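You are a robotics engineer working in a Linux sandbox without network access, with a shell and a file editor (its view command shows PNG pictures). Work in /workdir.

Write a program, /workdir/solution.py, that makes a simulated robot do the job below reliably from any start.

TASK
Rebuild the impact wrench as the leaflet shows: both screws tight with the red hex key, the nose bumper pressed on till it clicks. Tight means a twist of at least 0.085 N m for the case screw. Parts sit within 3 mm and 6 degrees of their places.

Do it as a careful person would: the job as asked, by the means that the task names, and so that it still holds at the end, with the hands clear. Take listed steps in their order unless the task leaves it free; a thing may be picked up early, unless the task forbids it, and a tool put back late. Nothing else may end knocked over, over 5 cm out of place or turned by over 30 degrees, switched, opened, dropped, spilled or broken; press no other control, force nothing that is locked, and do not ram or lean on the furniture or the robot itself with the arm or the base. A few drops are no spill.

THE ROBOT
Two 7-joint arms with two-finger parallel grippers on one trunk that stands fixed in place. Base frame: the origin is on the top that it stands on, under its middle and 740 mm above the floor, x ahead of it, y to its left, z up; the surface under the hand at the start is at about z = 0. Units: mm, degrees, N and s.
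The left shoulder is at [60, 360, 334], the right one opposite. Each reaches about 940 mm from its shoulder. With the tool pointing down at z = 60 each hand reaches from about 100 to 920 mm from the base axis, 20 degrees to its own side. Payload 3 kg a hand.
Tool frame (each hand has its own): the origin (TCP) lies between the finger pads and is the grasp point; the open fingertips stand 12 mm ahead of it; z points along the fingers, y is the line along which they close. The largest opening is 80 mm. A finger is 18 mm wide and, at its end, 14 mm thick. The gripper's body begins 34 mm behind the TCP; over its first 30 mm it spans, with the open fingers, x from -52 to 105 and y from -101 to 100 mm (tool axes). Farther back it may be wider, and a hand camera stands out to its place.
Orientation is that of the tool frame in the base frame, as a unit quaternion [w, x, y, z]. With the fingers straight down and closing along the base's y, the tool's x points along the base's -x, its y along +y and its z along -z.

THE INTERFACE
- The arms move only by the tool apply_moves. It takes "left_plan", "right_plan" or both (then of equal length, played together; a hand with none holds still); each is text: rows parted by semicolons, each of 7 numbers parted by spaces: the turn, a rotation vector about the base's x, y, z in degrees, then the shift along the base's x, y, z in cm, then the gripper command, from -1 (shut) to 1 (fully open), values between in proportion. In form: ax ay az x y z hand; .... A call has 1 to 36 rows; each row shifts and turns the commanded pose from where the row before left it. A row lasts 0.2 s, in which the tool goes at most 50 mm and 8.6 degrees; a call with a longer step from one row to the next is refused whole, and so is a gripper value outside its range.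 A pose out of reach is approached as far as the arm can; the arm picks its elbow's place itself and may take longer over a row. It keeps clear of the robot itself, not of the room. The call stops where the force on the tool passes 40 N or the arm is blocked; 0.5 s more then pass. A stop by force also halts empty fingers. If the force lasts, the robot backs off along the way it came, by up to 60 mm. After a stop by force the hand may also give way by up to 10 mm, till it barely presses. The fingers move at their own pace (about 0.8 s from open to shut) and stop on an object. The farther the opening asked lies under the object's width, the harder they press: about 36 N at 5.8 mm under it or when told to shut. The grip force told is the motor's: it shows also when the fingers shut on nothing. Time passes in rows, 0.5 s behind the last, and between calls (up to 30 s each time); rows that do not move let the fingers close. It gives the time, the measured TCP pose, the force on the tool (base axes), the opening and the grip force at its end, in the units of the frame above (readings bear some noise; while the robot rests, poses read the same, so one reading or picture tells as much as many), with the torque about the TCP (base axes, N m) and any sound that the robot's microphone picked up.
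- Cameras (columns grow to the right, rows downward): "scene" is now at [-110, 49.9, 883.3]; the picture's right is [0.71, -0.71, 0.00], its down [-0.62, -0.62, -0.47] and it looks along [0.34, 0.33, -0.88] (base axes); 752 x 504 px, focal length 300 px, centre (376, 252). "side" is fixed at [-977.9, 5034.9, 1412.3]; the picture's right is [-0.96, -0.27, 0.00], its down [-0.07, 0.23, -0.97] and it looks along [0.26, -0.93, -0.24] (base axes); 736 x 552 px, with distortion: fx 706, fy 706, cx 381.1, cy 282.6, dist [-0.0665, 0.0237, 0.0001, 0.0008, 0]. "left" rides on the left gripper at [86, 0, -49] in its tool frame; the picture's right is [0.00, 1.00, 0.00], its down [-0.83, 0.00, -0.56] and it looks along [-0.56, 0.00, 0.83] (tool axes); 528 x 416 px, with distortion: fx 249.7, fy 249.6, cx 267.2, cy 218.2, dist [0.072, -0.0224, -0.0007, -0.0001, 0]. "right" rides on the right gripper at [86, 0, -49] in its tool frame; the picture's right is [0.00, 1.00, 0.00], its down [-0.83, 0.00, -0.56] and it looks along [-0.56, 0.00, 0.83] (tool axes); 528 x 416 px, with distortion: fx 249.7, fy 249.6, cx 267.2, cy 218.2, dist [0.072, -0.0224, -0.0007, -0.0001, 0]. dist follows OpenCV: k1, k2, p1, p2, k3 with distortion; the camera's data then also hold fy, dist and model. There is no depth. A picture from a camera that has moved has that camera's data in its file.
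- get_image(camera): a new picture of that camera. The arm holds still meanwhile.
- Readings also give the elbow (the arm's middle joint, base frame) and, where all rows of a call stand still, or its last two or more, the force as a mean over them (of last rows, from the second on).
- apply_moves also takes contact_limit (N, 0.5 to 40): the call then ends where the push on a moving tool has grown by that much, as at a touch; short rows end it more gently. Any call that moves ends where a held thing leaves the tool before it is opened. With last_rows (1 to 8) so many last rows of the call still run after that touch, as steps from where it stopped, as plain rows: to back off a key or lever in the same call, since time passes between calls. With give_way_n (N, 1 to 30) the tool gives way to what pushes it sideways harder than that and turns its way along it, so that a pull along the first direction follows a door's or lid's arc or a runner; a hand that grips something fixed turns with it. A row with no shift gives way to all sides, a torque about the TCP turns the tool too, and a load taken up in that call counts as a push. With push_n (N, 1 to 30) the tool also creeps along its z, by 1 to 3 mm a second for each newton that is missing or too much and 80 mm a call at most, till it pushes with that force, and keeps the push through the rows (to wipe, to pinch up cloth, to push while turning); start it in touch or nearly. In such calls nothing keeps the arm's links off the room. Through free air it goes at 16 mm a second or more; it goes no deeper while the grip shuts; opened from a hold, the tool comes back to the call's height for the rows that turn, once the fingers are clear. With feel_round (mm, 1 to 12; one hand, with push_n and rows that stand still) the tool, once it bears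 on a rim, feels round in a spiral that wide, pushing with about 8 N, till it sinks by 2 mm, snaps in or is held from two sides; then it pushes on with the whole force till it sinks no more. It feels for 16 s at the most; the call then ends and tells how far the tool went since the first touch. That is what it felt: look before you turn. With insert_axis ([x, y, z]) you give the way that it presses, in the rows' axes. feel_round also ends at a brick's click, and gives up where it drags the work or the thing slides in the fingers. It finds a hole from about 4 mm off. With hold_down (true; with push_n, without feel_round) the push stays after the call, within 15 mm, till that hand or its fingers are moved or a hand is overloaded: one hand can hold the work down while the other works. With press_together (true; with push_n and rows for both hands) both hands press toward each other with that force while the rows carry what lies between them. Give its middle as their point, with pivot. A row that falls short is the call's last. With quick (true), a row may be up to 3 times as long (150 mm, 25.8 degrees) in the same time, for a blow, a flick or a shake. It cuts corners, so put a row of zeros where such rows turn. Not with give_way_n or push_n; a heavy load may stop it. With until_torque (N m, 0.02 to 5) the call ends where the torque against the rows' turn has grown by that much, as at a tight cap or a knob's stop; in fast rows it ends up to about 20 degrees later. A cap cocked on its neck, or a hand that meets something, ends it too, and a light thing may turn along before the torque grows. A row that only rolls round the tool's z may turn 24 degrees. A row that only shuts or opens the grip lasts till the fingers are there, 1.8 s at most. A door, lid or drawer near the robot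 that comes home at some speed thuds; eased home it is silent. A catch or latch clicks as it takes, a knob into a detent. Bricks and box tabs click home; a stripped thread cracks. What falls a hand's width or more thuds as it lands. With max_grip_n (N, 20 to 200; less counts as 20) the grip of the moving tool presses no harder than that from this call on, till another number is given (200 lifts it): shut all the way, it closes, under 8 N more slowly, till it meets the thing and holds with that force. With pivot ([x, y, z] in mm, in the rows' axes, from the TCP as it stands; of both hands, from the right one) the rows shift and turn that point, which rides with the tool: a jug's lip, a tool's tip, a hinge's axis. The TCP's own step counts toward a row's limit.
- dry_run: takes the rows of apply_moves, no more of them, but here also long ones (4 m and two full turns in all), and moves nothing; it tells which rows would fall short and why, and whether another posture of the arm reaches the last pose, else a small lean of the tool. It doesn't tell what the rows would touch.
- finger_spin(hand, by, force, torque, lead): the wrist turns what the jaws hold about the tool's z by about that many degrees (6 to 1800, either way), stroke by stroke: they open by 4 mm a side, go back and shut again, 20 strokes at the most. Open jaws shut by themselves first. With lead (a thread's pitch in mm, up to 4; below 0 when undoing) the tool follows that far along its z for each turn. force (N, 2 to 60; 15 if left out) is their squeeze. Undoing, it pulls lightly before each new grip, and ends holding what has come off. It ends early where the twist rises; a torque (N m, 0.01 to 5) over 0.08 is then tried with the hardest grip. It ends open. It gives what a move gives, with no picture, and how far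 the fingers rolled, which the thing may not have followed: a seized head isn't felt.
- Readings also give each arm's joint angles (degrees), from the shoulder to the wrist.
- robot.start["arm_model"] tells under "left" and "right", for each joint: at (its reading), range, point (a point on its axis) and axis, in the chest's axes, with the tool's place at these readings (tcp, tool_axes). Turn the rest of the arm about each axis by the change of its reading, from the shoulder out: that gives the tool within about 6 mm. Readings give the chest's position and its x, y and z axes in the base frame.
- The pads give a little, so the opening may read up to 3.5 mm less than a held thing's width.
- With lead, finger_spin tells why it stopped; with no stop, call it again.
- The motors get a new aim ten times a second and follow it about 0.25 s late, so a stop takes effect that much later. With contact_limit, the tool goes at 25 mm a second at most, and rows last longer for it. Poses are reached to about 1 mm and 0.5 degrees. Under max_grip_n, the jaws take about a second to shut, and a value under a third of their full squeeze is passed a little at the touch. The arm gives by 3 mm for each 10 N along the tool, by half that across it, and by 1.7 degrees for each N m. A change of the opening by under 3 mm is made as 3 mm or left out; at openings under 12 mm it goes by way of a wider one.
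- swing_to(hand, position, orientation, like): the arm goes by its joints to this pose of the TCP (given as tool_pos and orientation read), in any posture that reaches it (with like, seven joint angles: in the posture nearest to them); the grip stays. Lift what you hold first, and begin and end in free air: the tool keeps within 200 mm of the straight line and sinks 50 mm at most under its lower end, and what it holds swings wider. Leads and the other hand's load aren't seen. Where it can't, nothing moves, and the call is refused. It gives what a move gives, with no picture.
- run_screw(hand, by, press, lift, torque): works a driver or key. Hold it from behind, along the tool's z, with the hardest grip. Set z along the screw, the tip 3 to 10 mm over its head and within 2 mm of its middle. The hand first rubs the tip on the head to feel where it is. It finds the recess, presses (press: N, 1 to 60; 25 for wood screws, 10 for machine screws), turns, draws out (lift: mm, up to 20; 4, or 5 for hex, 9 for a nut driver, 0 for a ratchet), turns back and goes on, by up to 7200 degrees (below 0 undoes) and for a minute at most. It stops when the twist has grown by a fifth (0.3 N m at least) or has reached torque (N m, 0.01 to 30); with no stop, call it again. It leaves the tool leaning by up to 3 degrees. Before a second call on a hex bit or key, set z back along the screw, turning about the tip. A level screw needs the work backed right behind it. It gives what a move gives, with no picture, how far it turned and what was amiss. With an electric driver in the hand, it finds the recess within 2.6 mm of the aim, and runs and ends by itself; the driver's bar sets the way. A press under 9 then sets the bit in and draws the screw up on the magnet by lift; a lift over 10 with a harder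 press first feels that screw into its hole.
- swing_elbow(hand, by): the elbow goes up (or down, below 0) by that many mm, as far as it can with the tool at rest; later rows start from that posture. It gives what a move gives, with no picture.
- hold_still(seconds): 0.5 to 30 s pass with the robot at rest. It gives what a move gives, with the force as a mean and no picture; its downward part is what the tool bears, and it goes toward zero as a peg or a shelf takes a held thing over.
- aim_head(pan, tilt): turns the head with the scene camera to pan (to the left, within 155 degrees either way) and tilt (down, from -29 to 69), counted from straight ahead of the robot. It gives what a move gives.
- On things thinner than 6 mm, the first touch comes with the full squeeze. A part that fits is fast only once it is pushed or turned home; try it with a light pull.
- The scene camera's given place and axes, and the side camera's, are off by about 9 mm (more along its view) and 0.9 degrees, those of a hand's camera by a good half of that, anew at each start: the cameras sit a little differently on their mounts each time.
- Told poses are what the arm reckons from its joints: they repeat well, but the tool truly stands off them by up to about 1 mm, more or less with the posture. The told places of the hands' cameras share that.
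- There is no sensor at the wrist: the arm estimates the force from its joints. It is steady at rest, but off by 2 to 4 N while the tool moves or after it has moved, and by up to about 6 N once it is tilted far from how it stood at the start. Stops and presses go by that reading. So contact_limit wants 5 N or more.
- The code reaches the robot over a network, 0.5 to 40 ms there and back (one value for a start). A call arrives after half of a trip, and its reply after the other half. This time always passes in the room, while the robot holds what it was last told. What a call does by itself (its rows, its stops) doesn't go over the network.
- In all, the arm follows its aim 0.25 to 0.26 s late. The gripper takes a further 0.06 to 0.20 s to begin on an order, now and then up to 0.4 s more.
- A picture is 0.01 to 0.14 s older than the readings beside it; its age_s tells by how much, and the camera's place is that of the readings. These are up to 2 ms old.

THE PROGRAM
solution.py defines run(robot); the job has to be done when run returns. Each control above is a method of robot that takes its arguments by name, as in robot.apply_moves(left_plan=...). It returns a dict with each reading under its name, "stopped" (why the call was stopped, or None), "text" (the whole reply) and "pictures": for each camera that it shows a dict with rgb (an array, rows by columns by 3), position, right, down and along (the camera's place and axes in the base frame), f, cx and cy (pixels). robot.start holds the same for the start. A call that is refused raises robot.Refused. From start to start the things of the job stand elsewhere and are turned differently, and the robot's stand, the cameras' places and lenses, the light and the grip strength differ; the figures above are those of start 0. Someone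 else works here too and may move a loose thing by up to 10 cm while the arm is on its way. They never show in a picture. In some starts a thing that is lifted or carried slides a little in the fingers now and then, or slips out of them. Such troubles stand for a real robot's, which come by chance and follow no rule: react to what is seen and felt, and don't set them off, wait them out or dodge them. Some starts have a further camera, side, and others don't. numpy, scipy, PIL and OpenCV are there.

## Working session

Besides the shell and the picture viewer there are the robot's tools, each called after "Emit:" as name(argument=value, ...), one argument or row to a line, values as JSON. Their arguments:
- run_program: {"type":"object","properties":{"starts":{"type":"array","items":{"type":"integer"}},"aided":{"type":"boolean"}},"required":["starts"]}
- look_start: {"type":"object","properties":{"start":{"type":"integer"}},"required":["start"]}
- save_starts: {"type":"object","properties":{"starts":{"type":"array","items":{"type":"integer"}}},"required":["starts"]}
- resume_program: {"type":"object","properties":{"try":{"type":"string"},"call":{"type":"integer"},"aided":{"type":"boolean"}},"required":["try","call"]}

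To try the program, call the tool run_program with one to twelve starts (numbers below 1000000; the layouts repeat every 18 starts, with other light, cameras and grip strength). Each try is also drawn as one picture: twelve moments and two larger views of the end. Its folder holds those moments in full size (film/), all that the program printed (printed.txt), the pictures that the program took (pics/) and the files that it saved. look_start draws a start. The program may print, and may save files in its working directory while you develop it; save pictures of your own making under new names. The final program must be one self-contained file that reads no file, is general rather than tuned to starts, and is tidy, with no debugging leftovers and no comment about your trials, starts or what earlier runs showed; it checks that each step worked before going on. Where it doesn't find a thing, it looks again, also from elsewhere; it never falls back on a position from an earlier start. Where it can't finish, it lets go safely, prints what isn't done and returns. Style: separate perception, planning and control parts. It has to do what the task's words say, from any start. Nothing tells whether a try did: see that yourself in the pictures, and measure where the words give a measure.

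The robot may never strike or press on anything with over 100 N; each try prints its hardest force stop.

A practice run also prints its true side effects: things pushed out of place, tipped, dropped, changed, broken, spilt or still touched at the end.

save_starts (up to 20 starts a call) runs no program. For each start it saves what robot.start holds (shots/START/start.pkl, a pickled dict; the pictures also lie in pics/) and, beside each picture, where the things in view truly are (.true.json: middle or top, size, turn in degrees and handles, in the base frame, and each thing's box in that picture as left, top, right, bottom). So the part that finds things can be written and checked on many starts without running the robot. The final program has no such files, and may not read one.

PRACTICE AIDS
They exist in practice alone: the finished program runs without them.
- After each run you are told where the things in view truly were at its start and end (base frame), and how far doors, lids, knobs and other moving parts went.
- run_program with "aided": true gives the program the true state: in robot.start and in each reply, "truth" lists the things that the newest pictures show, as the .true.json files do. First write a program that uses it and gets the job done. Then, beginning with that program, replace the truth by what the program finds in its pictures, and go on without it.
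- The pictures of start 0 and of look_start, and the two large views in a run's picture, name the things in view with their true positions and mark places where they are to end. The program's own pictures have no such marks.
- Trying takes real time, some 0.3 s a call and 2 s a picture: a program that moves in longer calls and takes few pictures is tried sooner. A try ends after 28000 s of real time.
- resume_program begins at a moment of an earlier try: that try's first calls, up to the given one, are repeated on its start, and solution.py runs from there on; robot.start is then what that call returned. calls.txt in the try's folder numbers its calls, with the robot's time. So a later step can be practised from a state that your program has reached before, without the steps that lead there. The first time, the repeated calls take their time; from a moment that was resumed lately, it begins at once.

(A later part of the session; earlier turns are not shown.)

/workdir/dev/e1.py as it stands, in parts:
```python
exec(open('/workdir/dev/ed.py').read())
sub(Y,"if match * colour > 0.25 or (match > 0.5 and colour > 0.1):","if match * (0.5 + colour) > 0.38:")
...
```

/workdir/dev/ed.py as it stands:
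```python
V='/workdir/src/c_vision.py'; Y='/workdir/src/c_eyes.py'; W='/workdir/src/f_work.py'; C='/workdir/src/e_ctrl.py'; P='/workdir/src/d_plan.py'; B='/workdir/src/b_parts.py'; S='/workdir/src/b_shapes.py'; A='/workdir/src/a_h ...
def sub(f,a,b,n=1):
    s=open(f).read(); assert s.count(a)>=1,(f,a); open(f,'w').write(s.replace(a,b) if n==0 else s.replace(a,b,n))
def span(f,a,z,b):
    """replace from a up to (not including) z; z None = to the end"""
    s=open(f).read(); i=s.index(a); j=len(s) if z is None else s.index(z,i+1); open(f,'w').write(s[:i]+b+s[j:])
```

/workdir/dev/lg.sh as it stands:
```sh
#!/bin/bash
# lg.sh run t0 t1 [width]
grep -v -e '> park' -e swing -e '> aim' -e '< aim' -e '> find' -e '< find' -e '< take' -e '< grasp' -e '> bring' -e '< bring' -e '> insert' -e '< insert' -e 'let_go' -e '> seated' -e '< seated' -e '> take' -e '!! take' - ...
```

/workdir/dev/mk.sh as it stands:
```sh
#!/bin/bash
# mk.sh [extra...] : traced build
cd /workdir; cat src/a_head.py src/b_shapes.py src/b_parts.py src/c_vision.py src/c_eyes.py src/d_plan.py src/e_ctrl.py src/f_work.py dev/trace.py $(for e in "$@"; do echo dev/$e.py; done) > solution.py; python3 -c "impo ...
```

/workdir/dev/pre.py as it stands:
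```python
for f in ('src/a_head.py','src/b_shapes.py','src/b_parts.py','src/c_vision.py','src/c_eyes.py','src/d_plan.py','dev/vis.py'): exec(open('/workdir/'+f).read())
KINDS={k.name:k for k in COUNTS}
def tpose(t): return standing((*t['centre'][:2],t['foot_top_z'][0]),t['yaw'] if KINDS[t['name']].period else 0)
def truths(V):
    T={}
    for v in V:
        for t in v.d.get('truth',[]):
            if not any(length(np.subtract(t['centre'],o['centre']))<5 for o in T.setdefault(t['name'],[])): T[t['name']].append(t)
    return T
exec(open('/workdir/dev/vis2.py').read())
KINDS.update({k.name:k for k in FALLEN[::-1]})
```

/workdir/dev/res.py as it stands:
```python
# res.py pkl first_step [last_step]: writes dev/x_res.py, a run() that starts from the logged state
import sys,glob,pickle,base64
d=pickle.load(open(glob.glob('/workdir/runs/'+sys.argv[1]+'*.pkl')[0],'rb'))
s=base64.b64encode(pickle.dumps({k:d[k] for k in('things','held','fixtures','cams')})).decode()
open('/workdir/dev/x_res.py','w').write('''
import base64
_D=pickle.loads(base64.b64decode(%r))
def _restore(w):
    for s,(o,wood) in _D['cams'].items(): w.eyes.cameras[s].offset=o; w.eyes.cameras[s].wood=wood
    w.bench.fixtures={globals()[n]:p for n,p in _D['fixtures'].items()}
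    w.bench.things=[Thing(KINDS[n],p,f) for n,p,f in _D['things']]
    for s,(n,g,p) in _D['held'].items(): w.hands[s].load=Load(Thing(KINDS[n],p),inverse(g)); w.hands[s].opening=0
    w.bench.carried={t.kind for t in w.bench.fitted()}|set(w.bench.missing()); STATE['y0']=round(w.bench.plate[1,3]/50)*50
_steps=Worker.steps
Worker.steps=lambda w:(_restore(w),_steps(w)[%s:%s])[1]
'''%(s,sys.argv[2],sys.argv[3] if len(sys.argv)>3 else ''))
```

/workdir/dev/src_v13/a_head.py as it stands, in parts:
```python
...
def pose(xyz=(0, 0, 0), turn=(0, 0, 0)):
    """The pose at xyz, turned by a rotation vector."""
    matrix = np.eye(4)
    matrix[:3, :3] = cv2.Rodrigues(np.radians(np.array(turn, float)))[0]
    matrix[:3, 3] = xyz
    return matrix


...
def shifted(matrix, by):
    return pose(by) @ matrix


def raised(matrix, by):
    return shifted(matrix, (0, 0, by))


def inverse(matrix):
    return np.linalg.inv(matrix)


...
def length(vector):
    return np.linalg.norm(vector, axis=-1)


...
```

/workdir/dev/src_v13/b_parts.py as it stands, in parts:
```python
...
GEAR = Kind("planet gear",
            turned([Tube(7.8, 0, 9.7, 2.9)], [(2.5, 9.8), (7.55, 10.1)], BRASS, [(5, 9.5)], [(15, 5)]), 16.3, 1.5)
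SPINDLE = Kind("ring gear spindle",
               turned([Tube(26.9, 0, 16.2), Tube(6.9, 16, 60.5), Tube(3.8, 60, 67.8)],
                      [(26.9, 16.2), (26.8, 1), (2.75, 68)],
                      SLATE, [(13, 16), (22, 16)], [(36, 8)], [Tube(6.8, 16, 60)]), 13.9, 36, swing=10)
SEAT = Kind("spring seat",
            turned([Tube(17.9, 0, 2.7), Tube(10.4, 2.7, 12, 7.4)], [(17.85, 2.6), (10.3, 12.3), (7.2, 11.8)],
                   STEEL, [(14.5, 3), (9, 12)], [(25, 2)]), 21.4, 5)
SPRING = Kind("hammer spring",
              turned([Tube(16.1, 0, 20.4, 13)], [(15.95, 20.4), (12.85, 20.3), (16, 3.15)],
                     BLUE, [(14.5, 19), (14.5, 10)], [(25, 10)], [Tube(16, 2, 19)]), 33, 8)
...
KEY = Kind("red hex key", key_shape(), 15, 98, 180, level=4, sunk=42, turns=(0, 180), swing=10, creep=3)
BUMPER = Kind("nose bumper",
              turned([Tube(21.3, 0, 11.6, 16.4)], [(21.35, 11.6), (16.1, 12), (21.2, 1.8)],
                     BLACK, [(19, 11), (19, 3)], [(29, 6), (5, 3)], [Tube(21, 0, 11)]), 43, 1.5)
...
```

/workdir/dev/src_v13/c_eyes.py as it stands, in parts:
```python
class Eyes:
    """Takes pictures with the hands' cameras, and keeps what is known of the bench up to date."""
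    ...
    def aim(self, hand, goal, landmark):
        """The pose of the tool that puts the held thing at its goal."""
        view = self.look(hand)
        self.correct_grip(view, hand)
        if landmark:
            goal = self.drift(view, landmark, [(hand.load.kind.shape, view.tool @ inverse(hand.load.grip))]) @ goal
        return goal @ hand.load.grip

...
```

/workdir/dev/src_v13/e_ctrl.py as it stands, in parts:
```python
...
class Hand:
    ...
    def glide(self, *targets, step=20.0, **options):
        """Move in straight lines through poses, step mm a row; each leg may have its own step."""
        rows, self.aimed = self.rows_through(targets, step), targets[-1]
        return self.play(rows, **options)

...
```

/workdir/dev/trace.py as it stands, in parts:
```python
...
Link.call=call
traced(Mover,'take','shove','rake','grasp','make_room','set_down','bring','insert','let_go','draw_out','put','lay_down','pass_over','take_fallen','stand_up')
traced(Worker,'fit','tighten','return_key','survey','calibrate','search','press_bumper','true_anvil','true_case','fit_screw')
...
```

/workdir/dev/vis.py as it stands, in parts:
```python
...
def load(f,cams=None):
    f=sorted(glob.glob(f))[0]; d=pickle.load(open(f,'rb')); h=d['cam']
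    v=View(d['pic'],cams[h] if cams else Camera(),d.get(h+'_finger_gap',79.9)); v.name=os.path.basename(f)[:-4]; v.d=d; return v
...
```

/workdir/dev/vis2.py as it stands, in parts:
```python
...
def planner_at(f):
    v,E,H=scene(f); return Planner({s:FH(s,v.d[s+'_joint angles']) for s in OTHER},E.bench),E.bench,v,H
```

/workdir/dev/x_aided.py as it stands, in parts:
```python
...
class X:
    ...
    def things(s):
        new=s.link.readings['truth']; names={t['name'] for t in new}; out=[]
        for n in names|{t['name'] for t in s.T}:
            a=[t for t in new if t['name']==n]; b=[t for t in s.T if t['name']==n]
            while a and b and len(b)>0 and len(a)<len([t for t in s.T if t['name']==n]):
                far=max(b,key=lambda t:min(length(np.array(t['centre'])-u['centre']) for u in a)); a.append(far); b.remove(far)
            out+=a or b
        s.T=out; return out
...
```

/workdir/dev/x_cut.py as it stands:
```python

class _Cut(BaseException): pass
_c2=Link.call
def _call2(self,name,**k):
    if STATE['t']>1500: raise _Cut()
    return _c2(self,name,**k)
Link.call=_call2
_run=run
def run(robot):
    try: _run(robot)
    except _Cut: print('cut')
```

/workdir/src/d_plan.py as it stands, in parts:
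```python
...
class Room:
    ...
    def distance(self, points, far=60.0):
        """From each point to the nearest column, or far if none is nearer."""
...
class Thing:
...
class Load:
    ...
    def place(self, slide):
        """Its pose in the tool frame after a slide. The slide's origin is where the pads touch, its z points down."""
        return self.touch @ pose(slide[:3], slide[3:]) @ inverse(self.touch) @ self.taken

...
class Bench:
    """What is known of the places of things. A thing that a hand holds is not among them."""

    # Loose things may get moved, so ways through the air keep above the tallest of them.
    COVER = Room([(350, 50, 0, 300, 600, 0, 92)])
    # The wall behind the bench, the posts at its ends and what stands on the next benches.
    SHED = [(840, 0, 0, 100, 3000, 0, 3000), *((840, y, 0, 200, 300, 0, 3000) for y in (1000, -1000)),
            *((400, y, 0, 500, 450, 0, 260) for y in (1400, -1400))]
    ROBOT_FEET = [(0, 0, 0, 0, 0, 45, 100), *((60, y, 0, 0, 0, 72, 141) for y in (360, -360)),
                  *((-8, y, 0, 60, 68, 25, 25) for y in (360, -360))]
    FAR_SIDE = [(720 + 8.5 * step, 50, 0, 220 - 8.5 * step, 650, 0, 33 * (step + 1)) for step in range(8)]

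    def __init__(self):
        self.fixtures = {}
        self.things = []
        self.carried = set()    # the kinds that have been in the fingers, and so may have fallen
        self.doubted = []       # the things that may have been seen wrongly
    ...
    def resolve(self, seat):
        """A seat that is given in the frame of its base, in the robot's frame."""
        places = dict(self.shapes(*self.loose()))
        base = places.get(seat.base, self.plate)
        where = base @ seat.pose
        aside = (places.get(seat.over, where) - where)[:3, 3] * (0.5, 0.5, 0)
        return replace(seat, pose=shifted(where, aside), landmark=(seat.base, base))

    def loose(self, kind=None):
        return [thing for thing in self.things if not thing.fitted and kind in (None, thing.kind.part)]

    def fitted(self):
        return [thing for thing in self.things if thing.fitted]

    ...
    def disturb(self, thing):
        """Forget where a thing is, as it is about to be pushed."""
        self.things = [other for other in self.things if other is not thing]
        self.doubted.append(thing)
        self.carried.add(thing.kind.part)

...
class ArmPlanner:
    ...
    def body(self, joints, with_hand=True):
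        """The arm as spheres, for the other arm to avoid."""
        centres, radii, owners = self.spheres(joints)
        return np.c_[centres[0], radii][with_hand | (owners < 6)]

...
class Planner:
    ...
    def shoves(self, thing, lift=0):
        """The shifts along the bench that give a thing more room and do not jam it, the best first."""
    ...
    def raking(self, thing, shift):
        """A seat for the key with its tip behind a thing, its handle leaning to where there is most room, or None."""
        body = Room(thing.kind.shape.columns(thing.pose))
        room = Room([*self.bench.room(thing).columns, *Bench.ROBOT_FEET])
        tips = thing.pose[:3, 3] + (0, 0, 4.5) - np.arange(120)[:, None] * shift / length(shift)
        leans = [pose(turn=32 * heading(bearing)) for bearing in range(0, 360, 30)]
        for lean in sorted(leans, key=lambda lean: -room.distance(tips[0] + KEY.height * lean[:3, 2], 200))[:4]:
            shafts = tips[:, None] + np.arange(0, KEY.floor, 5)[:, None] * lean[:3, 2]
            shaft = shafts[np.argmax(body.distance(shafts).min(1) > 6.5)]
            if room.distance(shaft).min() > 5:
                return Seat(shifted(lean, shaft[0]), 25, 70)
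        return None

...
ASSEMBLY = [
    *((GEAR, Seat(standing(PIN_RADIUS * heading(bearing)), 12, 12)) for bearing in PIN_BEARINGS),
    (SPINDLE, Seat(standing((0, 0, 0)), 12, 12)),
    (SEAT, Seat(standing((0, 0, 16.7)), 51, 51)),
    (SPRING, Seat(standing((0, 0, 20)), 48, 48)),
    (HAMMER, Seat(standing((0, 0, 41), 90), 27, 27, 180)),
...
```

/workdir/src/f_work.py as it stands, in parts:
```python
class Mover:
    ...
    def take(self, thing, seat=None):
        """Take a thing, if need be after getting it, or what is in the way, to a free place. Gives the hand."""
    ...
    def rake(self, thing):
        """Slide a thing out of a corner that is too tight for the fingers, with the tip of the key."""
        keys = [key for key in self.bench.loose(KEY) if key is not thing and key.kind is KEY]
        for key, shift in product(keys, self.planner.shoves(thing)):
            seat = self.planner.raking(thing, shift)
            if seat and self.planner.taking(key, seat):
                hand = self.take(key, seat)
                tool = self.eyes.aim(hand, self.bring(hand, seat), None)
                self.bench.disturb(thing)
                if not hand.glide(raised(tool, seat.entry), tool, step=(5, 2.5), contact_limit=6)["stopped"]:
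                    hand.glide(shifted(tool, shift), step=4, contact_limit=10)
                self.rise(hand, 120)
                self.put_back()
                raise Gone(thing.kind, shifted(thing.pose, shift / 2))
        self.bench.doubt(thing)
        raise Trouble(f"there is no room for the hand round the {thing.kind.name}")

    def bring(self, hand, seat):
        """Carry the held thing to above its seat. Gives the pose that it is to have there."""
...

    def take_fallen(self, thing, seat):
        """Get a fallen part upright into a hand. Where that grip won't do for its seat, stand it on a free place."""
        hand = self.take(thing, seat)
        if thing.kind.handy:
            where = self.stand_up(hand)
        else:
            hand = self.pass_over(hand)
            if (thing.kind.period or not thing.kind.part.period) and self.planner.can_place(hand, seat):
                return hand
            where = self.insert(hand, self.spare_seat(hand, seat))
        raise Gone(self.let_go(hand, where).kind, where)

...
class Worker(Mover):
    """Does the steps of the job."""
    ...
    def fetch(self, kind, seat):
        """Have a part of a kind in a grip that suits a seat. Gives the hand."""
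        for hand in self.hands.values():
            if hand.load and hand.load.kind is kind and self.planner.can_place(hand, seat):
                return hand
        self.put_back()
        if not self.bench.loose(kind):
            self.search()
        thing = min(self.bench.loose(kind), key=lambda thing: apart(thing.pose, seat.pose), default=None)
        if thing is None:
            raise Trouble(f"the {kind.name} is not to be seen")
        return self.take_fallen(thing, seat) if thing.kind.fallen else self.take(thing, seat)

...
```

```bash
cd /workdir && cat > dev/x_mid.py <<'EOF'

# development: survey with the first five parts taken as fitted, then fit the spring
_stock0=Eyes.take_stock
def _st(self,*a):
    b=self.bench
    if not b.fitted():
        for kind,seat in ASSEMBLY[:5]:
            s=b.resolve(seat); b.things.append(Thing(kind,raised(s.pose,-s.drop),fitted=True))
        b.carried={GEAR,SPINDLE,SEAT,SPRING}
    return _stock0(self,*a)
Eyes.take_stock=_st
_steps=Worker.steps
Worker.steps=lambda w:[_steps(w)[i] for i in (0,6)]
EOF
bash dev/mk.sh x_mid x_cut
```

```text
(no output)
```

Emit:
resume_program(
  try="060_start148",
  call=195,
)

```text
start 148: the program ran to its end; ended at 1434 s after 602 calls; force stops 0; side effects: none; picture: runs/061_start148/film.png
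truly, at the start (base frame, mm): planet gear middle [342.0, -67.0, 5.0], turned -78.0 degrees; planet gear middle [267.0, 423.0, 5.0], turned 43.0 degrees; planet gear middle [375.0, 253.0, 5.0], turned -38.0 degrees; ring gear spindle middle [180.0, 171.0, 34.0], turned 32.0 degrees; spring seat middle [395.0, 355.0, 6.0], turned 111.0 degrees; hammer spring middle [207.0, 336.0, 11.0], turned 138.0 degrees; striking hammer middle [295.0, 260.0, 13.0], turned -58.0 degrees; square drive anvil middle [457.0, 284.0, 25.0], turned 91.0 degrees; thrust washer middle [290.0, -25.0, 14.0], turned -90.0 degrees; hammer case middle [404.0, -173.0, 46.0], turned -146.0 degrees; case screw middle [225.0, -85.0, 40.0], turned -90.0 degrees; nose bumper middle [416.0, -25.0, 6.0], turned -149.0 degrees; leaflet middle [609.0, 131.0, 133.0], turned -89.0 degrees; red hex key middle [225.0, -210.0, 62.0], turned 0.0 degrees
truly, at the end (base frame, mm): planet gear middle [278.0, 112.0, 75.0], turned -108.0 degrees; planet gear middle [278.0, 89.0, 75.0], turned -91.0 degrees; planet gear middle [298.0, 100.0, 75.0], turned -67.0 degrees; ring gear spindle middle [285.0, 99.0, 104.0], turned -73.0 degrees; spring seat middle [285.0, 100.0, 93.0], turned 52.0 degrees; hammer spring middle [157.0, 338.0, 11.0], turned 23.0 degrees; striking hammer middle [295.0, 260.0, 13.0], turned -58.0 degrees; square drive anvil middle [457.0, 284.0, 25.0], turned 91.0 degrees; thrust washer middle [290.0, -25.0, 14.0], turned -90.0 degrees; hammer case middle [404.0, -173.0, 46.0], turned -146.0 degrees; case screw middle [225.0, -85.0, 40.0], turned -90.0 degrees; case screw middle [225.0, -135.0, 40.0], turned -90.0 degrees; nose bumper middle [416.0, -25.0, 6.0], turned -149.0 degrees
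t396 #70 Gone the red hex key does not stay where it is meant to be
t434 #96 Trouble there is no room for the hand round the hammer spring
t494 #127 Trouble there is no room for the hand round the hammer spring
t556 #158 Trouble there is no room for the hand round the hammer spring
t617 #189 Trouble there is no room for the hand round the hammer spring
t678 #220 Trouble there is no room for the hand round the hammer spring
t738 #251 Trouble there is no room for the hand round the hammer spring
t806 #282 Trouble there is no room for the hand round the hammer spring
t872 #313 Trouble there is no room for the hand round the fallen hammer spring
t1076 #410 Trouble the hammer spring is not to be seen
t1124 #443 Trouble there is no room for the hand round the hammer spring
t1184 #474 Trouble there is no room for the hand round the hammer spring
t1246 #505 Trouble there is no room for the hand round the hammer spring
t1303 #536 Trouble there is no room for the hand round the hammer spring
t1362 #567 Trouble there is no room for the hand round the hammer spring
t1421 #598 Trouble there is no room for the hand round the hammer spring
t1421 #598 Trouble there is no room for the hand round the hammer spring
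Stopped because there is no room for the hand round the hammer spring. Not done: fit a hammer spring.
```

```bash
cd /workdir; bash dev/lg.sh 061 330 500 220
```

```text
339 M fixture m0.58 [-0.1 1.4 0 0 0 -0.2] <284.1 100.9 70 y-0.2 t0>
339 M fixture m0.62 [1.3 1.6 0 0 0 0.3] <285.4 101.1 70 y0.3 t0>
339 M fixture m0.64 [1.2 2 0 0 0 0.2] <285.3 101.5 70 y0.2 t0>
339 camera True [0.7 -0.7 1.8 -0.3 0 -0.3] <285 101.2 70 y0.3 t0>
339 > calibrate left
355 M fixture m0.72 [0.2 -1.3 0 0 0 -0.4] <285.2 99.9 70 y-0.1 t0>
355 M fixture m0.57 [0 -1.2 0 0 0 0.5] <285.1 100 70 y0.8 t0>
355 M fixture m0.59 [0 -1.5 0 0 0 -0.3] <285 99.7 70 y0 t0>
355 camera True [-3.1 0.1 -4.9 0 0.1 -0.5] <285.1 99.8 70 y0.1 t0>
355 STOCK + washer<291 -23.4 12 y0 t0> 
355 STOCK + hammer<295.1 262.5 0 y-58.4 t0> 
355 STOCK + anvil<457.4 283.1 0 y90.5 t0> 
355 STOCK + spring<156.1 340.6 0 y0 t0> 
355 STOCK + case<404.6 -171.4 0 y34.3 t0> 
355 STOCK + bumper<415.2 -26.2 0 y0 t0> 
355 STOCK + screw<226.7 -133.3 4 y0 t0> 
355 STOCK + screw<227.2 -83.4 4 y0 t0> 
355 STOCK + key<223.7 -210.4 4 y-0.1 t0> 
355 > search
355 > fit hammer spring seat<0 0 20 y0 t0>
355 > make_room spring<156.1 340.6 0 y0 t0> seat<285.1 99.8 90 y0.1 t0> []
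355 > shove spring<156.1 340.6 0 y0 t0>
355 > rake spring<156.1 340.6 0 y0 t0>
355 > grasp key<223.7 -210.4 4 y-0.1 t0> Reach(left <225.4 -210.4 116 y-0.1 t16> hover72 c52 q[62 22 7 111 15 54 59.])
371 #46 l <245.6 -210.4 185.5 y0.1 t15.7> F [-0.7 3.4 0.6] gap 31 
371 M red hex key m0.76 [0.8 -0.2 0 0 0 -0.1] 
373 #48 l <238.8 -210.5 161 y-0.4 t16.3> F [-2.3 0 0.7] gap 31 
373 M red hex key m0.74 [0.7 -0.1 0 0 0 0 ] 
375 #51 l <226.3 -210.4 115.7 y-0.4 t16.3> F [-2.1 0.6 -0.6] gap 31 {cl: 8} 
377 #52 l <226.6 -210.2 115.8 y-0.4 t16.3> F [-1.8 0.4 0.1] gap 15 
378 #53 l <226.2 -210.2 162.7 y-0.4 t16.4> F [-0.2 1 -0.9] gap 15 
379 #55 l <226.8 -209.7 232.3 y-0.4 t16.4> F [-2.2 1 -2.6] gap 15 
379 WAY 1 [-50 -44 -14 60 -9 25 -57.]
379 LEVEL None 1 dq60
383 grip m0.58 [0.5 0.1 0.1 0 -0.2 0.2] 
385 #60 l <189.4 324.1 182.5 y0.2 t48.1> F [-1.3 0.6 -1.6] gap 15 {cl: 6} T
386 #62 l <188.5 324.4 214.3 y0.2 t48.7> F [-1.3 0.8 -2 ] gap 15 
386 > put left seat<224.5 -211.5 4 y-0.2 t0>
386 WAY 1 [60 49 3 -58 14 -33 53.]
386 LEVEL None 1 dq60
388 grip m0.64 [0.2 0.1 0.3 0 -2.5 0.5] 
388 M fixture m0.69 [-0.1 0.6 0.4 0 0 0.1] <224.4 -210.8 0.4 y-0.1 t0>
390 #66 l <225.9 -210.3 162.7 y0.6 t18.6> F [-1.5 1.6 -0.2] gap 15 
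390 grip m0.59 [0.1 0.1 0.2 0 -3.3 0.1] 
390 M fixture m0.69 [0.3 0.6 0.2 0 0 0.1] <224.8 -210.8 0.2 y0 t0>
391 #68 l <226.3 -210 161.1 y0.2 t19.3> F [-1.1 2.2 -1 ] gap 15 
393 #69 l <226.5 -210.4 142 y0.2 t19.3> F [-1.3 2.3 -0.6] gap 0 {cl: 6} : the held thing left the tool
395 #70 l <226 -209.4 141.9 y0.2 t19.3> F [-0.8 2.1 -0.5] gap 23 
395 !! insert Gone('the red hex key does not stay where it is meant to be')
395 !! put Gone('the red hex key does not stay where it is meant to be')
395 !! rake Gone('the red hex key does not stay where it is meant to be')
395 !! shove Gone('the red hex key does not stay where it is meant to be')
395 !! make_room Gone('the red hex key does not stay where it is meant to be')
395 > search <226 -209.4 141.9 y0.2 t19.3>
398 #72 l <268.9 -209.9 251.2 y-0.1 t34> F [-0.1 1 0.2] gap 80 
398 STOCK + key<89.6 -204.1 0 y84.2 t0> 
433 STOCK + spring<157.5 340.5 0 y0 t0> 
433 > fit hammer spring seat<0 0 20 y0 t0>
433 > make_room spring<157.5 340.5 0 y0 t0> seat<285.1 99.8 90 y0.1 t0> []
433 > shove spring<157.5 340.5 0 y0 t0>
433 > rake spring<157.5 340.5 0 y0 t0>
433 !! rake Trouble('there is no room for the hand round the hammer spring')
433 !! shove Trouble('there is no room for the hand round the hammer spring')
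433 !! make_room Trouble('there is no room for the hand round the hammer spring')
433 > fit hammer spring seat<0 0 20 y0 t0>
433 M hammer spring m0.00 [0 0 0 0 0 0.] 
456 M hammer spring m0.39 [2.6 -2.9 -0.2 -0.2 0.3 0 ] 
461 M hammer spring m0.44 [-3.8 1 0 1.2 1.4 0 ] 
461 > search
493 STOCK + spring<157 340.2 0 y0 t0> 
493 > make_room spring<157 340.2 0 y0 t0> seat<285.1 99.8 90 y0.1 t0> []
493 > shove spring<157 340.2 0 y0 t0>
493 > rake spring<157 340.2 0 y0 t0>
493 !! rake Trouble('there is no room for the hand round the hammer spring')
493 !! shove Trouble('there is no room for the hand round the hammer spring')
493 !! make_room Trouble('there is no room for the hand round the hammer spring')
493 > fit hammer spring seat<0 0 20 y0 t0>
493 M hammer spring m0.00 [0 0 0 0 0 0.] 
```

View /workdir/runs/061_start148/film.png

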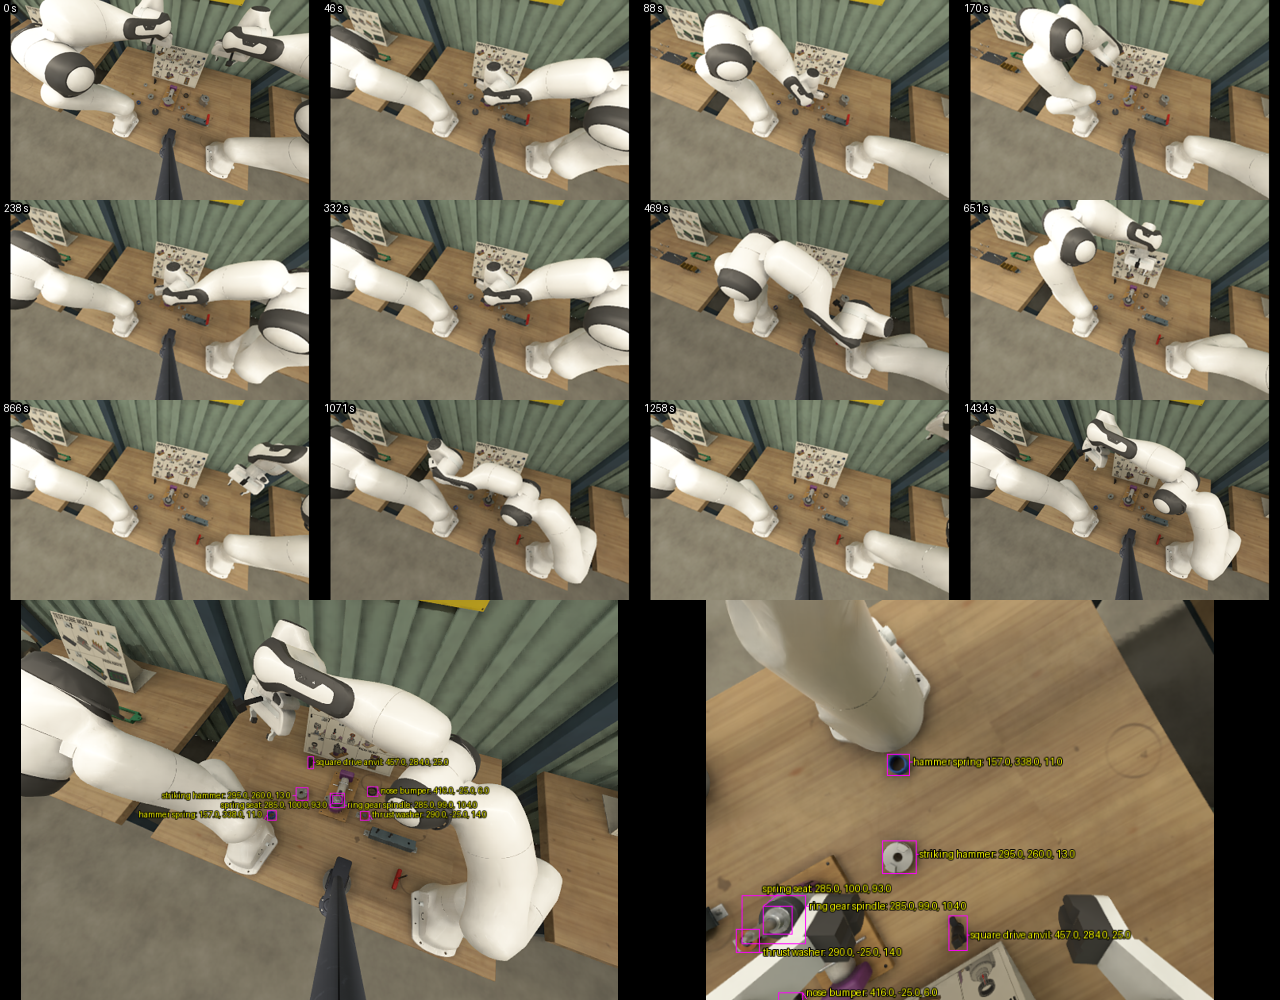

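```bash
cd /workdir && python3 - <<'EOF'
exec(open('dev/ed.py').read())
sub(W,"""        keys = [key for key in self.bench.loose(KEY) if key is not thing and key.kind is KEY]
""","""        keys = [key for key in self.bench.loose(KEY) if key is not thing]
""")
sub(W,"""                hand = self.take(key, seat)
                tool = self.eyes.aim(hand, self.bring(hand, seat), None)
                self.bench.disturb(thing)
                if not hand.glide(raised(tool, seat.entry), tool, step=(5, 2.5), contact_limit=6)["stopped"]:
                    hand.glide(shifted(tool, shift), step=4, contact_limit=10)
""","""                hand = self.take_upright(key, seat)
                tool = self.eyes.aim(hand, self.bring(hand, seat), None)
                self.bench.disturb(thing)
                if not hand.glide(raised(tool, seat.entry), tool, step=(5, 2.5), contact_limit=12)["stopped"]:
                    hand.glide(shifted(tool, shift), step=4, contact_limit=14)
""")
sub(W,'''    def take_fallen(self, thing, seat):
        """Get a fallen part upright into a hand. Where that grip won't do for its seat, stand it on a free place."""
        hand = self.take(thing, seat)
''','''    def take_upright(self, thing, seat):
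        """Get a part upright into a hand. If it had fallen and that grip won't do, stand it on a free place first."""
        hand = self.take(thing, seat)
        if not thing.kind.fallen:
            return hand
''')
sub(W,"return self.take_fallen(thing, seat) if thing.kind.fallen else self.take(thing, seat)","return self.take_upright(thing, seat)")
sub(T,"'take_fallen'","'take_upright'")
EOF
ls runs/061_start148/*.pkl | head -20; sed -n 230,246p runs/061_start148/calls.txt; grep -n "#4[0-6] " runs/061_start148/log.txt | cut -c1-150
```

```text
runs/061_start148/0009_survey.pkl
runs/061_start148/0011_survey.pkl
runs/061_start148/0013_survey.pkl
runs/061_start148/0015_survey.pkl
runs/061_start148/0023_survey.pkl
runs/061_start148/0025_survey.pkl
runs/061_start148/0027_survey.pkl
runs/061_start148/0029_survey.pkl
runs/061_start148/0031_calibrate.pkl
runs/061_start148/0033_calibrate.pkl
runs/061_start148/0035_calibrate.pkl
runs/061_start148/0040_calibrate.pkl
runs/061_start148/0042_calibrate.pkl
runs/061_start148/0044_calibrate.pkl
runs/061_start148/0047_find_key.pkl
runs/061_start148/0049_find_key.pkl
runs/061_start148/0059_aim_key.pkl
runs/061_start148/0065_aim_key.pkl
runs/061_start148/0067_aim_key.pkl
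runs/061_start148/0073_search.pkl
230 339.1 s get_image
231 341.4 s swing_to
232 343.6 s swing_to
233 346.1 s swing_to
234 348.4 s swing_to
235 348.4 s get_image
236 351.8 s swing_to
237 351.8 s get_image
238 355.4 s swing_to
239 355.4 s get_image
240 370.3 s swing_to
241 371.8 s apply_moves
242 371.8 s get_image
243 373.2 s apply_moves
244 373.2 s get_image
245 373.3 s dry_run
246 375.8 s apply_moves
44: 351.8      #41 swing l <285.1 101.3 180.1 y-94.7 t0.2> F [-0.6  0.3  1.2] gap 79.5  dq1 
45: 355.4      #43 swing l <285.1 101.0 180.0 y25.3 t0.1> F [-0.7  1.5  0.3] gap 79.5  dq4 
67: 370.3                #45 swing l <245.5 -210.4 185.5 y-0.0 t15.7> F [-0.7  3.5  0.6] gap 79.5  dq2 
68: 371.8                #46 apply l <245.6 -210.4 185.5 y0.1 t15.7> F [-0.7  3.4  0.6] gap 31.0   
```

```bash
cd /workdir && python3 dev/res.py 061_start148/0047 6 7 && sed 's/1500/540/' dev/x_cut.py > dev/x_cut4.py && bash dev/mk.sh x_res x_cut4
```

```text
(no output)
```

Emit:
resume_program(
  try="061_start148",
  call=239,
)

```text
start 148: the program ran to its end; ended at 541 s after 118 calls; force stops 0; side effects: none; picture: runs/062_start148/film.png
truly, at the start (base frame, mm): planet gear middle [342.0, -67.0, 5.0], turned -78.0 degrees; planet gear middle [267.0, 423.0, 5.0], turned 43.0 degrees; planet gear middle [375.0, 253.0, 5.0], turned -38.0 degrees; ring gear spindle middle [180.0, 171.0, 34.0], turned 32.0 degrees; spring seat middle [395.0, 355.0, 6.0], turned 111.0 degrees; hammer spring middle [207.0, 336.0, 11.0], turned 138.0 degrees; striking hammer middle [295.0, 260.0, 13.0], turned -58.0 degrees; square drive anvil middle [457.0, 284.0, 25.0], turned 91.0 degrees; thrust washer middle [290.0, -25.0, 14.0], turned -90.0 degrees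; hammer case middle [404.0, -173.0, 46.0], turned -146.0 degrees; case screw middle [225.0, -85.0, 40.0], turned -90.0 degrees; nose bumper middle [416.0, -25.0, 6.0], turned -149.0 degrees; leaflet middle [609.0, 131.0, 133.0], turned -89.0 degrees; red hex key middle [225.0, -210.0, 62.0], turned 0.0 degrees
truly, at the end (base frame, mm): ring gear spindle middle [285.0, 99.0, 104.0], turned -73.0 degrees; spring seat middle [285.0, 100.0, 93.0], turned 52.0 degrees; hammer spring middle [157.0, 338.0, 11.0], turned 23.0 degrees; striking hammer middle [295.0, 260.0, 13.0], turned -58.0 degrees; square drive anvil middle [457.0, 284.0, 25.0], turned 91.0 degrees; thrust washer middle [290.0, -25.0, 14.0], turned -90.0 degrees; hammer case middle [404.0, -173.0, 46.0], turned -146.0 degrees; case screw middle [225.0, -85.0, 40.0], turned -90.0 degrees; case screw middle [225.0, -135.0, 40.0], turned -90.0 degrees; nose bumper middle [416.0, -25.0, 6.0], turned -149.0 degrees; leaflet middle [609.0, 131.0, 133.0], turned -89.0 degrees
t451 #82 Trouble the red hex key keeps turning in the fingers
t451 #82 Trouble there is no free place for the red hex key
t468 #90 Gone the red hex key does not stay where it is meant to be
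cut
```

```bash
cd /workdir; bash dev/lg.sh 062 330 545 220
```

```text
366 #2 l <244.9 -210.3 185.2 y-0.2 t15.9> F [-1 0.6 -0.6] gap 31 
366 M red hex key m0.73 [1.1 -0.2 0 0 0 0 ] 
368 #4 l <239.6 -210.5 161.8 y-0.2 t15.9> F [-0.5 -0.2 -0.3] gap 31 
368 M red hex key m0.73 [0.1 -0.1 0 0 0 0 ] 
371 #7 l <226.9 -210.3 116.3 y-0.2 t16> F [-1.4 1.8 -0.1] gap 31 {cl: 8} 
372 #8 l <227 -210.3 116.4 y-0.2 t16> F [-1.3 1.8 0.1] gap 15 
373 #9 l <227.1 -210 163.5 y-0.2 t16> F [-2 0.8 0 ] gap 15 
375 #11 l <227.1 -210.8 232.6 y-0.2 t16> F [-1.2 2.4 -0.7] gap 15 
375 WAY 1 [-52 -44 -11 60 -9 25 -57.]
375 LEVEL None 1 dq60
379 grip m0.46 [0.7 -0.5 -0.8 -0.1 0.3 -0.2] 
381 #16 l <190.2 323.3 153.8 y0 t48.2> F [-0.8 -2.6 0.9] gap 15 {cl: 12} T
383 #18 l <189.3 324.4 212.6 y-0.4 t48.3> F [-2 0.8 -2.3] gap 15 
383 > put left seat<224.5 -211.5 4 y-0.1 t0>
383 WAY 1 [64 49 -1 -58 13 -32 54.]
383 LEVEL None 1 dq64
386 grip m0.62 [-4.2 -0.1 7.7 0 -10.1 -0.8] 
386 M fixture m0.70 [0.5 -0.1 0.2 0 0 0.1] <224.9 -211.6 0.2 y-0.1 t0>
386 WAY 1 [-2 2 0 -4 9 9 -6.]
386 LEVEL 1 1 dq9
387 #23 l <225.3 -212.4 221.3 y-0.9 t26> F [-0.4 0.9 -2.8] gap 15 
387 WAY 1 [2 0 -2 0 1 0 -0.]
387 grip m0.55 [0.4 0 0.1 0 -0.1 0 ] 
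387 M fixture m0.68 [0.9 0.2 0.5 0 0 0.5] <225.3 -211.3 0.5 y0.3 t0>
389 #27 l <226.5 -211.8 170.8 y-0.3 t26.4> F [-2.5 0.8 0 ] gap 15 
389 grip m0.56 [2.8 0.1 1.9 0 -1.2 0.5] 
389 M fixture m0.69 [0.1 0.4 0.4 0 0 0 ] <224.6 -211.1 0.4 y-0.1 t0>
390 #29 l <228 -211.7 171.5 y-0.3 t27.4> F [-2.5 1.4 -0.7] gap 15 
392 #30 l <228.7 -212.4 158.6 y-0.3 t27.3> F [-0.7 2.6 0 ] gap 15 {cl: 6} T
394 #31 l <228.5 -212.1 158.6 y-0.3 t27.3> F [-1.7 2.6 6.6] gap 15 {push: 7} 
394 grip m0.55 [-0.4 0.1 0.5 0 -2.7 0.4] 
411 #33 l <231.4 -211.6 158.5 y-1.2 t27.6> F [-3.2 3.1 7.2] gap 15 {push: 10, feel: 3} went: [2.9, 0.3, 0]
411 grip m0.67 [-0.2 0.1 -0.1 0 -7.1 0.9] 
411 > draw_out left seat<224.5 -211.5 4 y-0.1 t0>
412 #35 l <231.1 -211.4 169.4 y-0.7 t27.4> F [-1.3 0.6 -2 ] gap 15 
413 #37 l <231.1 -211.1 194.6 y-0.7 t27.4> F [-1.9 2.1 -1.8] gap 15 
414 #40 l <230.9 -211.1 219.9 y-0.7 t27.3> F [-2.6 0.2 -2 ] gap 15 
415 #43 l <230.8 -211.3 245.1 y-0.7 t27.3> F [-1.8 0.5 -1.5] gap 15 
415 REGRIP m0.70 [0 0.1 -2.8 3.9 -8 1 ] 
415 WAY 1 [1 6 -3 -5 5 7 -1.]
415 LEVEL 1 1 dq7
416 #46 l <227.9 -213.1 220.7 y0.7 t35.5> F [-2.6 1.7 0.2] gap 15 
416 WAY 1 [3 0 -4 0 1 0 -1.]
417 grip m0.69 [-0.3 0 -0.2 0 -0.4 0.3] 
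417 M fixture m0.64 [-0.4 0.8 0.5 0 0 0.1] <224.1 -210.6 0.5 y-0.1 t0>
419 #50 l <228.1 -211.7 169.5 y0.8 t35.5> F [-1.8 0.2 -0.4] gap 15 
419 grip m0.72 [-0.3 0 0.1 0 -0.4 0.3] 
419 M fixture m0.64 [-0.3 0.5 0 0 0 -0.1] <224.2 -211 0 y-0.3 t0>
420 #52 l <227.9 -211.7 167.7 y0.8 t36.1> F [-1.6 0.6 0 ] gap 15 
422 #53 l <228 -212.2 158.1 y0.7 t36> F [-1.3 0.3 -0.7] gap 15 {cl: 6} T
424 #54 l <228.3 -212 158 y0.7 t36.1> F [-1.5 -0.2 5.2] gap 15 {push: 7} 
424 grip m0.68 [-0.2 0 -0.3 0 -0.3 0.3] 
440 #56 l <231.5 -212.3 157.5 y-0.4 t36.7> F [-2.8 2.3 9.9] gap 15 {push: 10, feel: 3} went: [3.2, -0.1, -0.5]
440 grip m0.70 [-0.2 0 -0.3 0 -0.3 0.6] 
440 > draw_out left seat<224.5 -211.5 4 y-0.1 t0>
442 #58 l <231.8 -211.7 166.5 y0.5 t36.1> F [-2.1 1.3 -2.2] gap 15 
443 #60 l <231.9 -211.3 191.8 y0.5 t36.1> F [-0.9 1.5 -1.3] gap 15 
443 #63 l <231.5 -211 217.5 y0.5 t36.1> F [0 2.5 -3.1] gap 15 
444 #66 l <231.5 -210.7 242.7 y0.5 t36.1> F [-1.5 -0.2 -1.6] gap 15 
444 REGRIP m0.65 [-2.8 0.1 2 -4 19.9 -0.8] 
444 WAY 1 [13 -6 -8 11 -11 -19 4.]
444 LEVEL None 1 dq19
446 grip m0.60 [3.6 0.3 9.4 0.3 5.5 0.6] 
446 M fixture m0.72 [0 0.3 0.3 0 0 0 ] <224.5 -211.1 0.3 y-0.2 t0>
447 #72 l <223.5 -212.6 229.2 y-1.2 t15.5> F [-1.1 1 -0.8] gap 15 
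447 WAY 1 [0 -1 2 2 -6 -3 5.]
447 LEVEL 1 1 dq6
448 #74 l <224.4 -212.5 232.6 y-0.7 t10> F [-0.5 1.1 -1 ] gap 15 
448 WAY 1 [-3 0 3 0 -1 0 1.]
449 grip m0.54 [1.8 -0.1 -0.4 0 7.6 0.1] 
449 M fixture m0.71 [0 -0.2 0.3 0 0 0 ] <224.5 -211.7 0.3 y-0.2 t0>
449 WAY 1 [5 -1 -4 2 -7 -4 6.]
449 LEVEL 1 1 dq7
450 #79 l <226.4 -212.4 232 y-0.5 t2.7> F [0.6 -0.3 1.1] gap 15 
450 WAY 1 [2 0 -2 0 1 0 -0.]
450 grip m0.45 [4.2 -0.3 -2.6 0.4 7.9 -0.7] 
450 M fixture m0.67 [0.1 0.4 0.2 0 0 0.1] <224.6 -211.1 0.2 y-0.1 t0>
450 !! insert Trouble('the red hex key keeps turning in the fingers')
450 !! put Trouble('the red hex key keeps turning in the fingers')
450 > set_down left None
450 !! set_down Trouble('there is no free place for the red hex key')
450 > lay_down left
450 WAY 2 [-89 -32 0 55 -2 -25 -87.]
450 LEVEL 7 2 dq89
457 #84 l <368.2 447.5 155 y0.1 t5.6> F [-0.8 1 -0.9] gap 15 
457 WAY 1 [-36 9 48 -3 42 1 -28.]
464 #86 l <380.9 449.7 98 y0.1 t0.3> F [-0.8 0.8 0.3] gap 15 {cl: 6} T
465 #87 l <381 449.7 98 y0.1 t0.3> F [-0.7 0.8 0.1] gap 23 
466 #88 l <380.6 449.4 112.8 y0.1 t0.3> F [-1.2 -0.7 0.1] gap 23 
467 #90 l <379.8 449.4 151.6 y0.1 t0.3> F [0.4 -1.1 -0.7] gap 23 
467 !! lay_down Gone('the red hex key does not stay where it is meant to be')
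467 !! rake Gone('the red hex key does not stay where it is meant to be')
467 !! shove Gone('the red hex key does not stay where it is meant to be')
467 !! make_room Gone('the red hex key does not stay where it is meant to be')
467 > search <380 450 0 y0 t0>
471 #92 l <418 471.8 250.6 y29.9 t34.2> F [-1.2 1.6 1 ] gap 79.8 
471 STOCK + spring<156.5 337.9 0 y0 t0> 
471 LEADS [<395.4 449.7 0 y179 t0>]
474 LEADS [<394.9 449.8 0 y179.2 t0>]
508 STOCK + key<396.1 449.5 0 y179.2 t0> 
508 > fit hammer spring seat<0 0 20 y0 t0>
508 > make_room spring<156.5 337.9 0 y0 t0> seat<285.1 99.8 90 y0.1 t0> []
508 > shove spring<156.5 337.9 0 y0 t0>
508 > rake spring<156.5 337.9 0 y0 t0>
508 > grasp key<396.1 449.5 0 y179.2 t0> Reach(left <400.1 449.5 72 y179.2 t0> hover65 c58 q[-16 -9 2 165 1 24 -196.])
```

```bash
cd /workdir && ls runs/062_start148/*.pkl | head -8; cat > dev/t66.py <<'EOF'
exec(open('/workdir/dev/pre.py').read())
import glob
f=sorted(glob.glob('runs/062_start148/*aim_key.pkl'))[0]
Pl,Bn,v,H=planner_at(f)
import pickle
d=pickle.load(open(f,'rb'))
print(d['held'], d['left_tool_pos'])
g=d['held']['left'][1]
print('key pose',(v.tool@inverse(g)).round(2))
from PIL import Image
Image.fromarray(d['pic']['rgb']).resize((1056,832)).save('m.png')
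th=[t for t in Bn.things if t.kind is SPRING][0]
for sh in Pl.shoves(th)[:8]:
    st=Pl.raking(th,sh); print(sh.round(), st and (st.pose[:3,3].round(), st.pose[:3,2].round(2), round(length(st.pose[:2,3]-(60,360)))))
EOF
python3 dev/t66.py
```

```text
runs/062_start148/0003_find_key.pkl
runs/062_start148/0005_find_key.pkl
runs/062_start148/0015_aim_key.pkl
runs/062_start148/0021_aim_key.pkl
runs/062_start148/0026_aim_key.pkl
runs/062_start148/0028_aim_key.pkl
runs/062_start148/0032_insert_key.pkl
runs/062_start148/0034_insert_key.pkl
{'left': ('red hex key', array([[ -0.96,   0.  ,  -0.28,   2.1 ],
       [ -0.  ,   1.  ,   0.01,  -0.86],
       [  0.28,   0.01,  -0.96, 112.39],
       [  0.  ,   0.  ,   0.  ,   1.  ]]), array([[   1.  ,    0.  ,   -0.  ,  224.89],
       [  -0.  ,    1.  ,   -0.  , -210.68],
       [   0.  ,    0.  ,    1.  ,    4.  ],
       [   0.  ,    0.  ,    0.  ,    1.  ]]))} [192.0, 322.3, 191.9]
key pose [[  0.86  -0.     0.52 131.91]
 [ -0.     1.     0.01 321.74]
 [ -0.52  -0.01   0.86  97.44]
 [  0.     0.     0.     1.  ]]
[104.  60.   0.] (array([128., 325.,   4.]), array([ 0.53, -0.  ,  0.85]), 77)
[   0. -120.    0.] (array([156., 364.,   4.]), array([ 0.53, -0.  ,  0.85]), 96)
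[ 60. 104.   0.] (array([143., 318.,   4.]), array([ 0.53, -0.  ,  0.85]), 93)
[  60. -104.    0.] (array([143., 363.,   4.]), array([ 0.53, -0.  ,  0.85]), 83)
[ 52. -30.   0.] None
[60.  0.  0.] None
[ 30. -52.   0.] (array([143., 363.,   4.]), array([ 0.53, -0.  ,  0.85]), 83)
[120.   0.   0.] None
```

View /workdir/m.png

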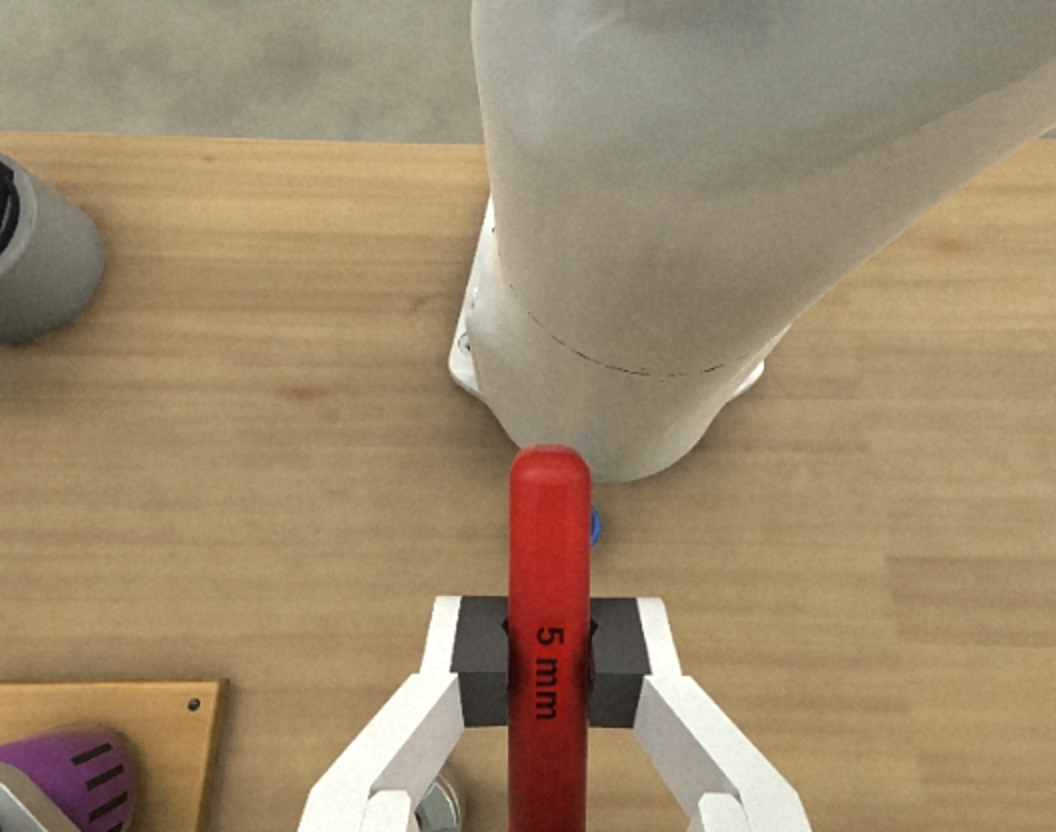

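```bash
cd /workdir && python3 - <<'EOF'
exec(open('dev/ed.py').read())
sub(P,"(60, y, 0, 0, 0, 72, 141)","(60, y, 0, 0, 0, 80, 141)")
sub(P,'''        """A seat for the key with its tip behind a thing, its handle leaning to where there is most room, or None."""''',
'''        """A seat for the key, its tip in a ring or behind another thing, leaning to where there is room, or None."""''')
sub(P,'''            shaft = shafts[np.argmax(body.distance(shafts).min(1) > 6.5)]
''','''            behind, inside = shafts[np.argmax(body.distance(shafts).min(1) > 6.5)], shafts[0] - (9, 9, 0) * lean[:3, 2]
            shaft = inside if thing.kind in (SPRING, BUMPER) else behind
''')
EOF
python3 dev/t66.py | tail -8; sed 's/1500/500/' dev/x_cut.py > dev/x_cut4.py && bash dev/mk.sh x_res x_cut4
```

```text
[104.  60.   0.] (array([151., 341.,   4.]), array([ 0.53, -0.  ,  0.85]), 93)
[   0. -120.    0.] (array([151., 341.,   4.]), array([ 0.53, -0.  ,  0.85]), 93)
[ 60. 104.   0.] (array([151., 341.,   4.]), array([ 0.53, -0.  ,  0.85]), 93)
[  60. -104.    0.] (array([151., 341.,   4.]), array([ 0.53, -0.  ,  0.85]), 93)
[ 52. -30.   0.] (array([151., 341.,   4.]), array([ 0.53, -0.  ,  0.85]), 93)
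[60.  0.  0.] (array([151., 341.,   4.]), array([ 0.53, -0.  ,  0.85]), 93)
[ 30. -52.   0.] (array([151., 341.,   4.]), array([ 0.53, -0.  ,  0.85]), 93)
[120.   0.   0.] (array([151., 341.,   4.]), array([ 0.53, -0.  ,  0.85]), 93)
```

Emit:
resume_program(
  try="061_start148",
  call=239,
)

```text
start 148: the program ran to its end; ended at 502 s after 106 calls; force stops 0; side effects: wrench key is still touched; picture: runs/063_start148/film.png
truly, at the start (base frame, mm): planet gear middle [342.0, -67.0, 5.0], turned -78.0 degrees; planet gear middle [267.0, 423.0, 5.0], turned 43.0 degrees; planet gear middle [375.0, 253.0, 5.0], turned -38.0 degrees; ring gear spindle middle [180.0, 171.0, 34.0], turned 32.0 degrees; spring seat middle [395.0, 355.0, 6.0], turned 111.0 degrees; hammer spring middle [207.0, 336.0, 11.0], turned 138.0 degrees; striking hammer middle [295.0, 260.0, 13.0], turned -58.0 degrees; square drive anvil middle [457.0, 284.0, 25.0], turned 91.0 degrees; thrust washer middle [290.0, -25.0, 14.0], turned -90.0 degrees; hammer case middle [404.0, -173.0, 46.0], turned -146.0 degrees; case screw middle [225.0, -85.0, 40.0], turned -90.0 degrees; nose bumper middle [416.0, -25.0, 6.0], turned -149.0 degrees; leaflet middle [609.0, 131.0, 133.0], turned -89.0 degrees; red hex key middle [225.0, -210.0, 62.0], turned 0.0 degrees
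truly, at the end (base frame, mm): ring gear spindle middle [285.0, 99.0, 104.0], turned -73.0 degrees; spring seat middle [285.0, 100.0, 93.0], turned 52.0 degrees; hammer spring middle [157.0, 338.0, 11.0], turned 23.0 degrees; striking hammer middle [295.0, 260.0, 13.0], turned -58.0 degrees; square drive anvil middle [457.0, 284.0, 25.0], turned 91.0 degrees; thrust washer middle [290.0, -25.0, 14.0], turned -90.0 degrees; hammer case middle [404.0, -173.0, 46.0], turned -146.0 degrees; case screw middle [225.0, -85.0, 40.0], turned -90.0 degrees; case screw middle [225.0, -135.0, 40.0], turned -90.0 degrees; nose bumper middle [416.0, -25.0, 6.0], turned -149.0 degrees; red hex key middle [225.0, -209.0, 109.0], turned -1.0 degrees
t404 #32 Trouble could not bring the red hex key to its place
t457 #71 Trouble could not bring the red hex key to its place
t495 #101 Trouble could not bring the red hex key to its place
cut
```

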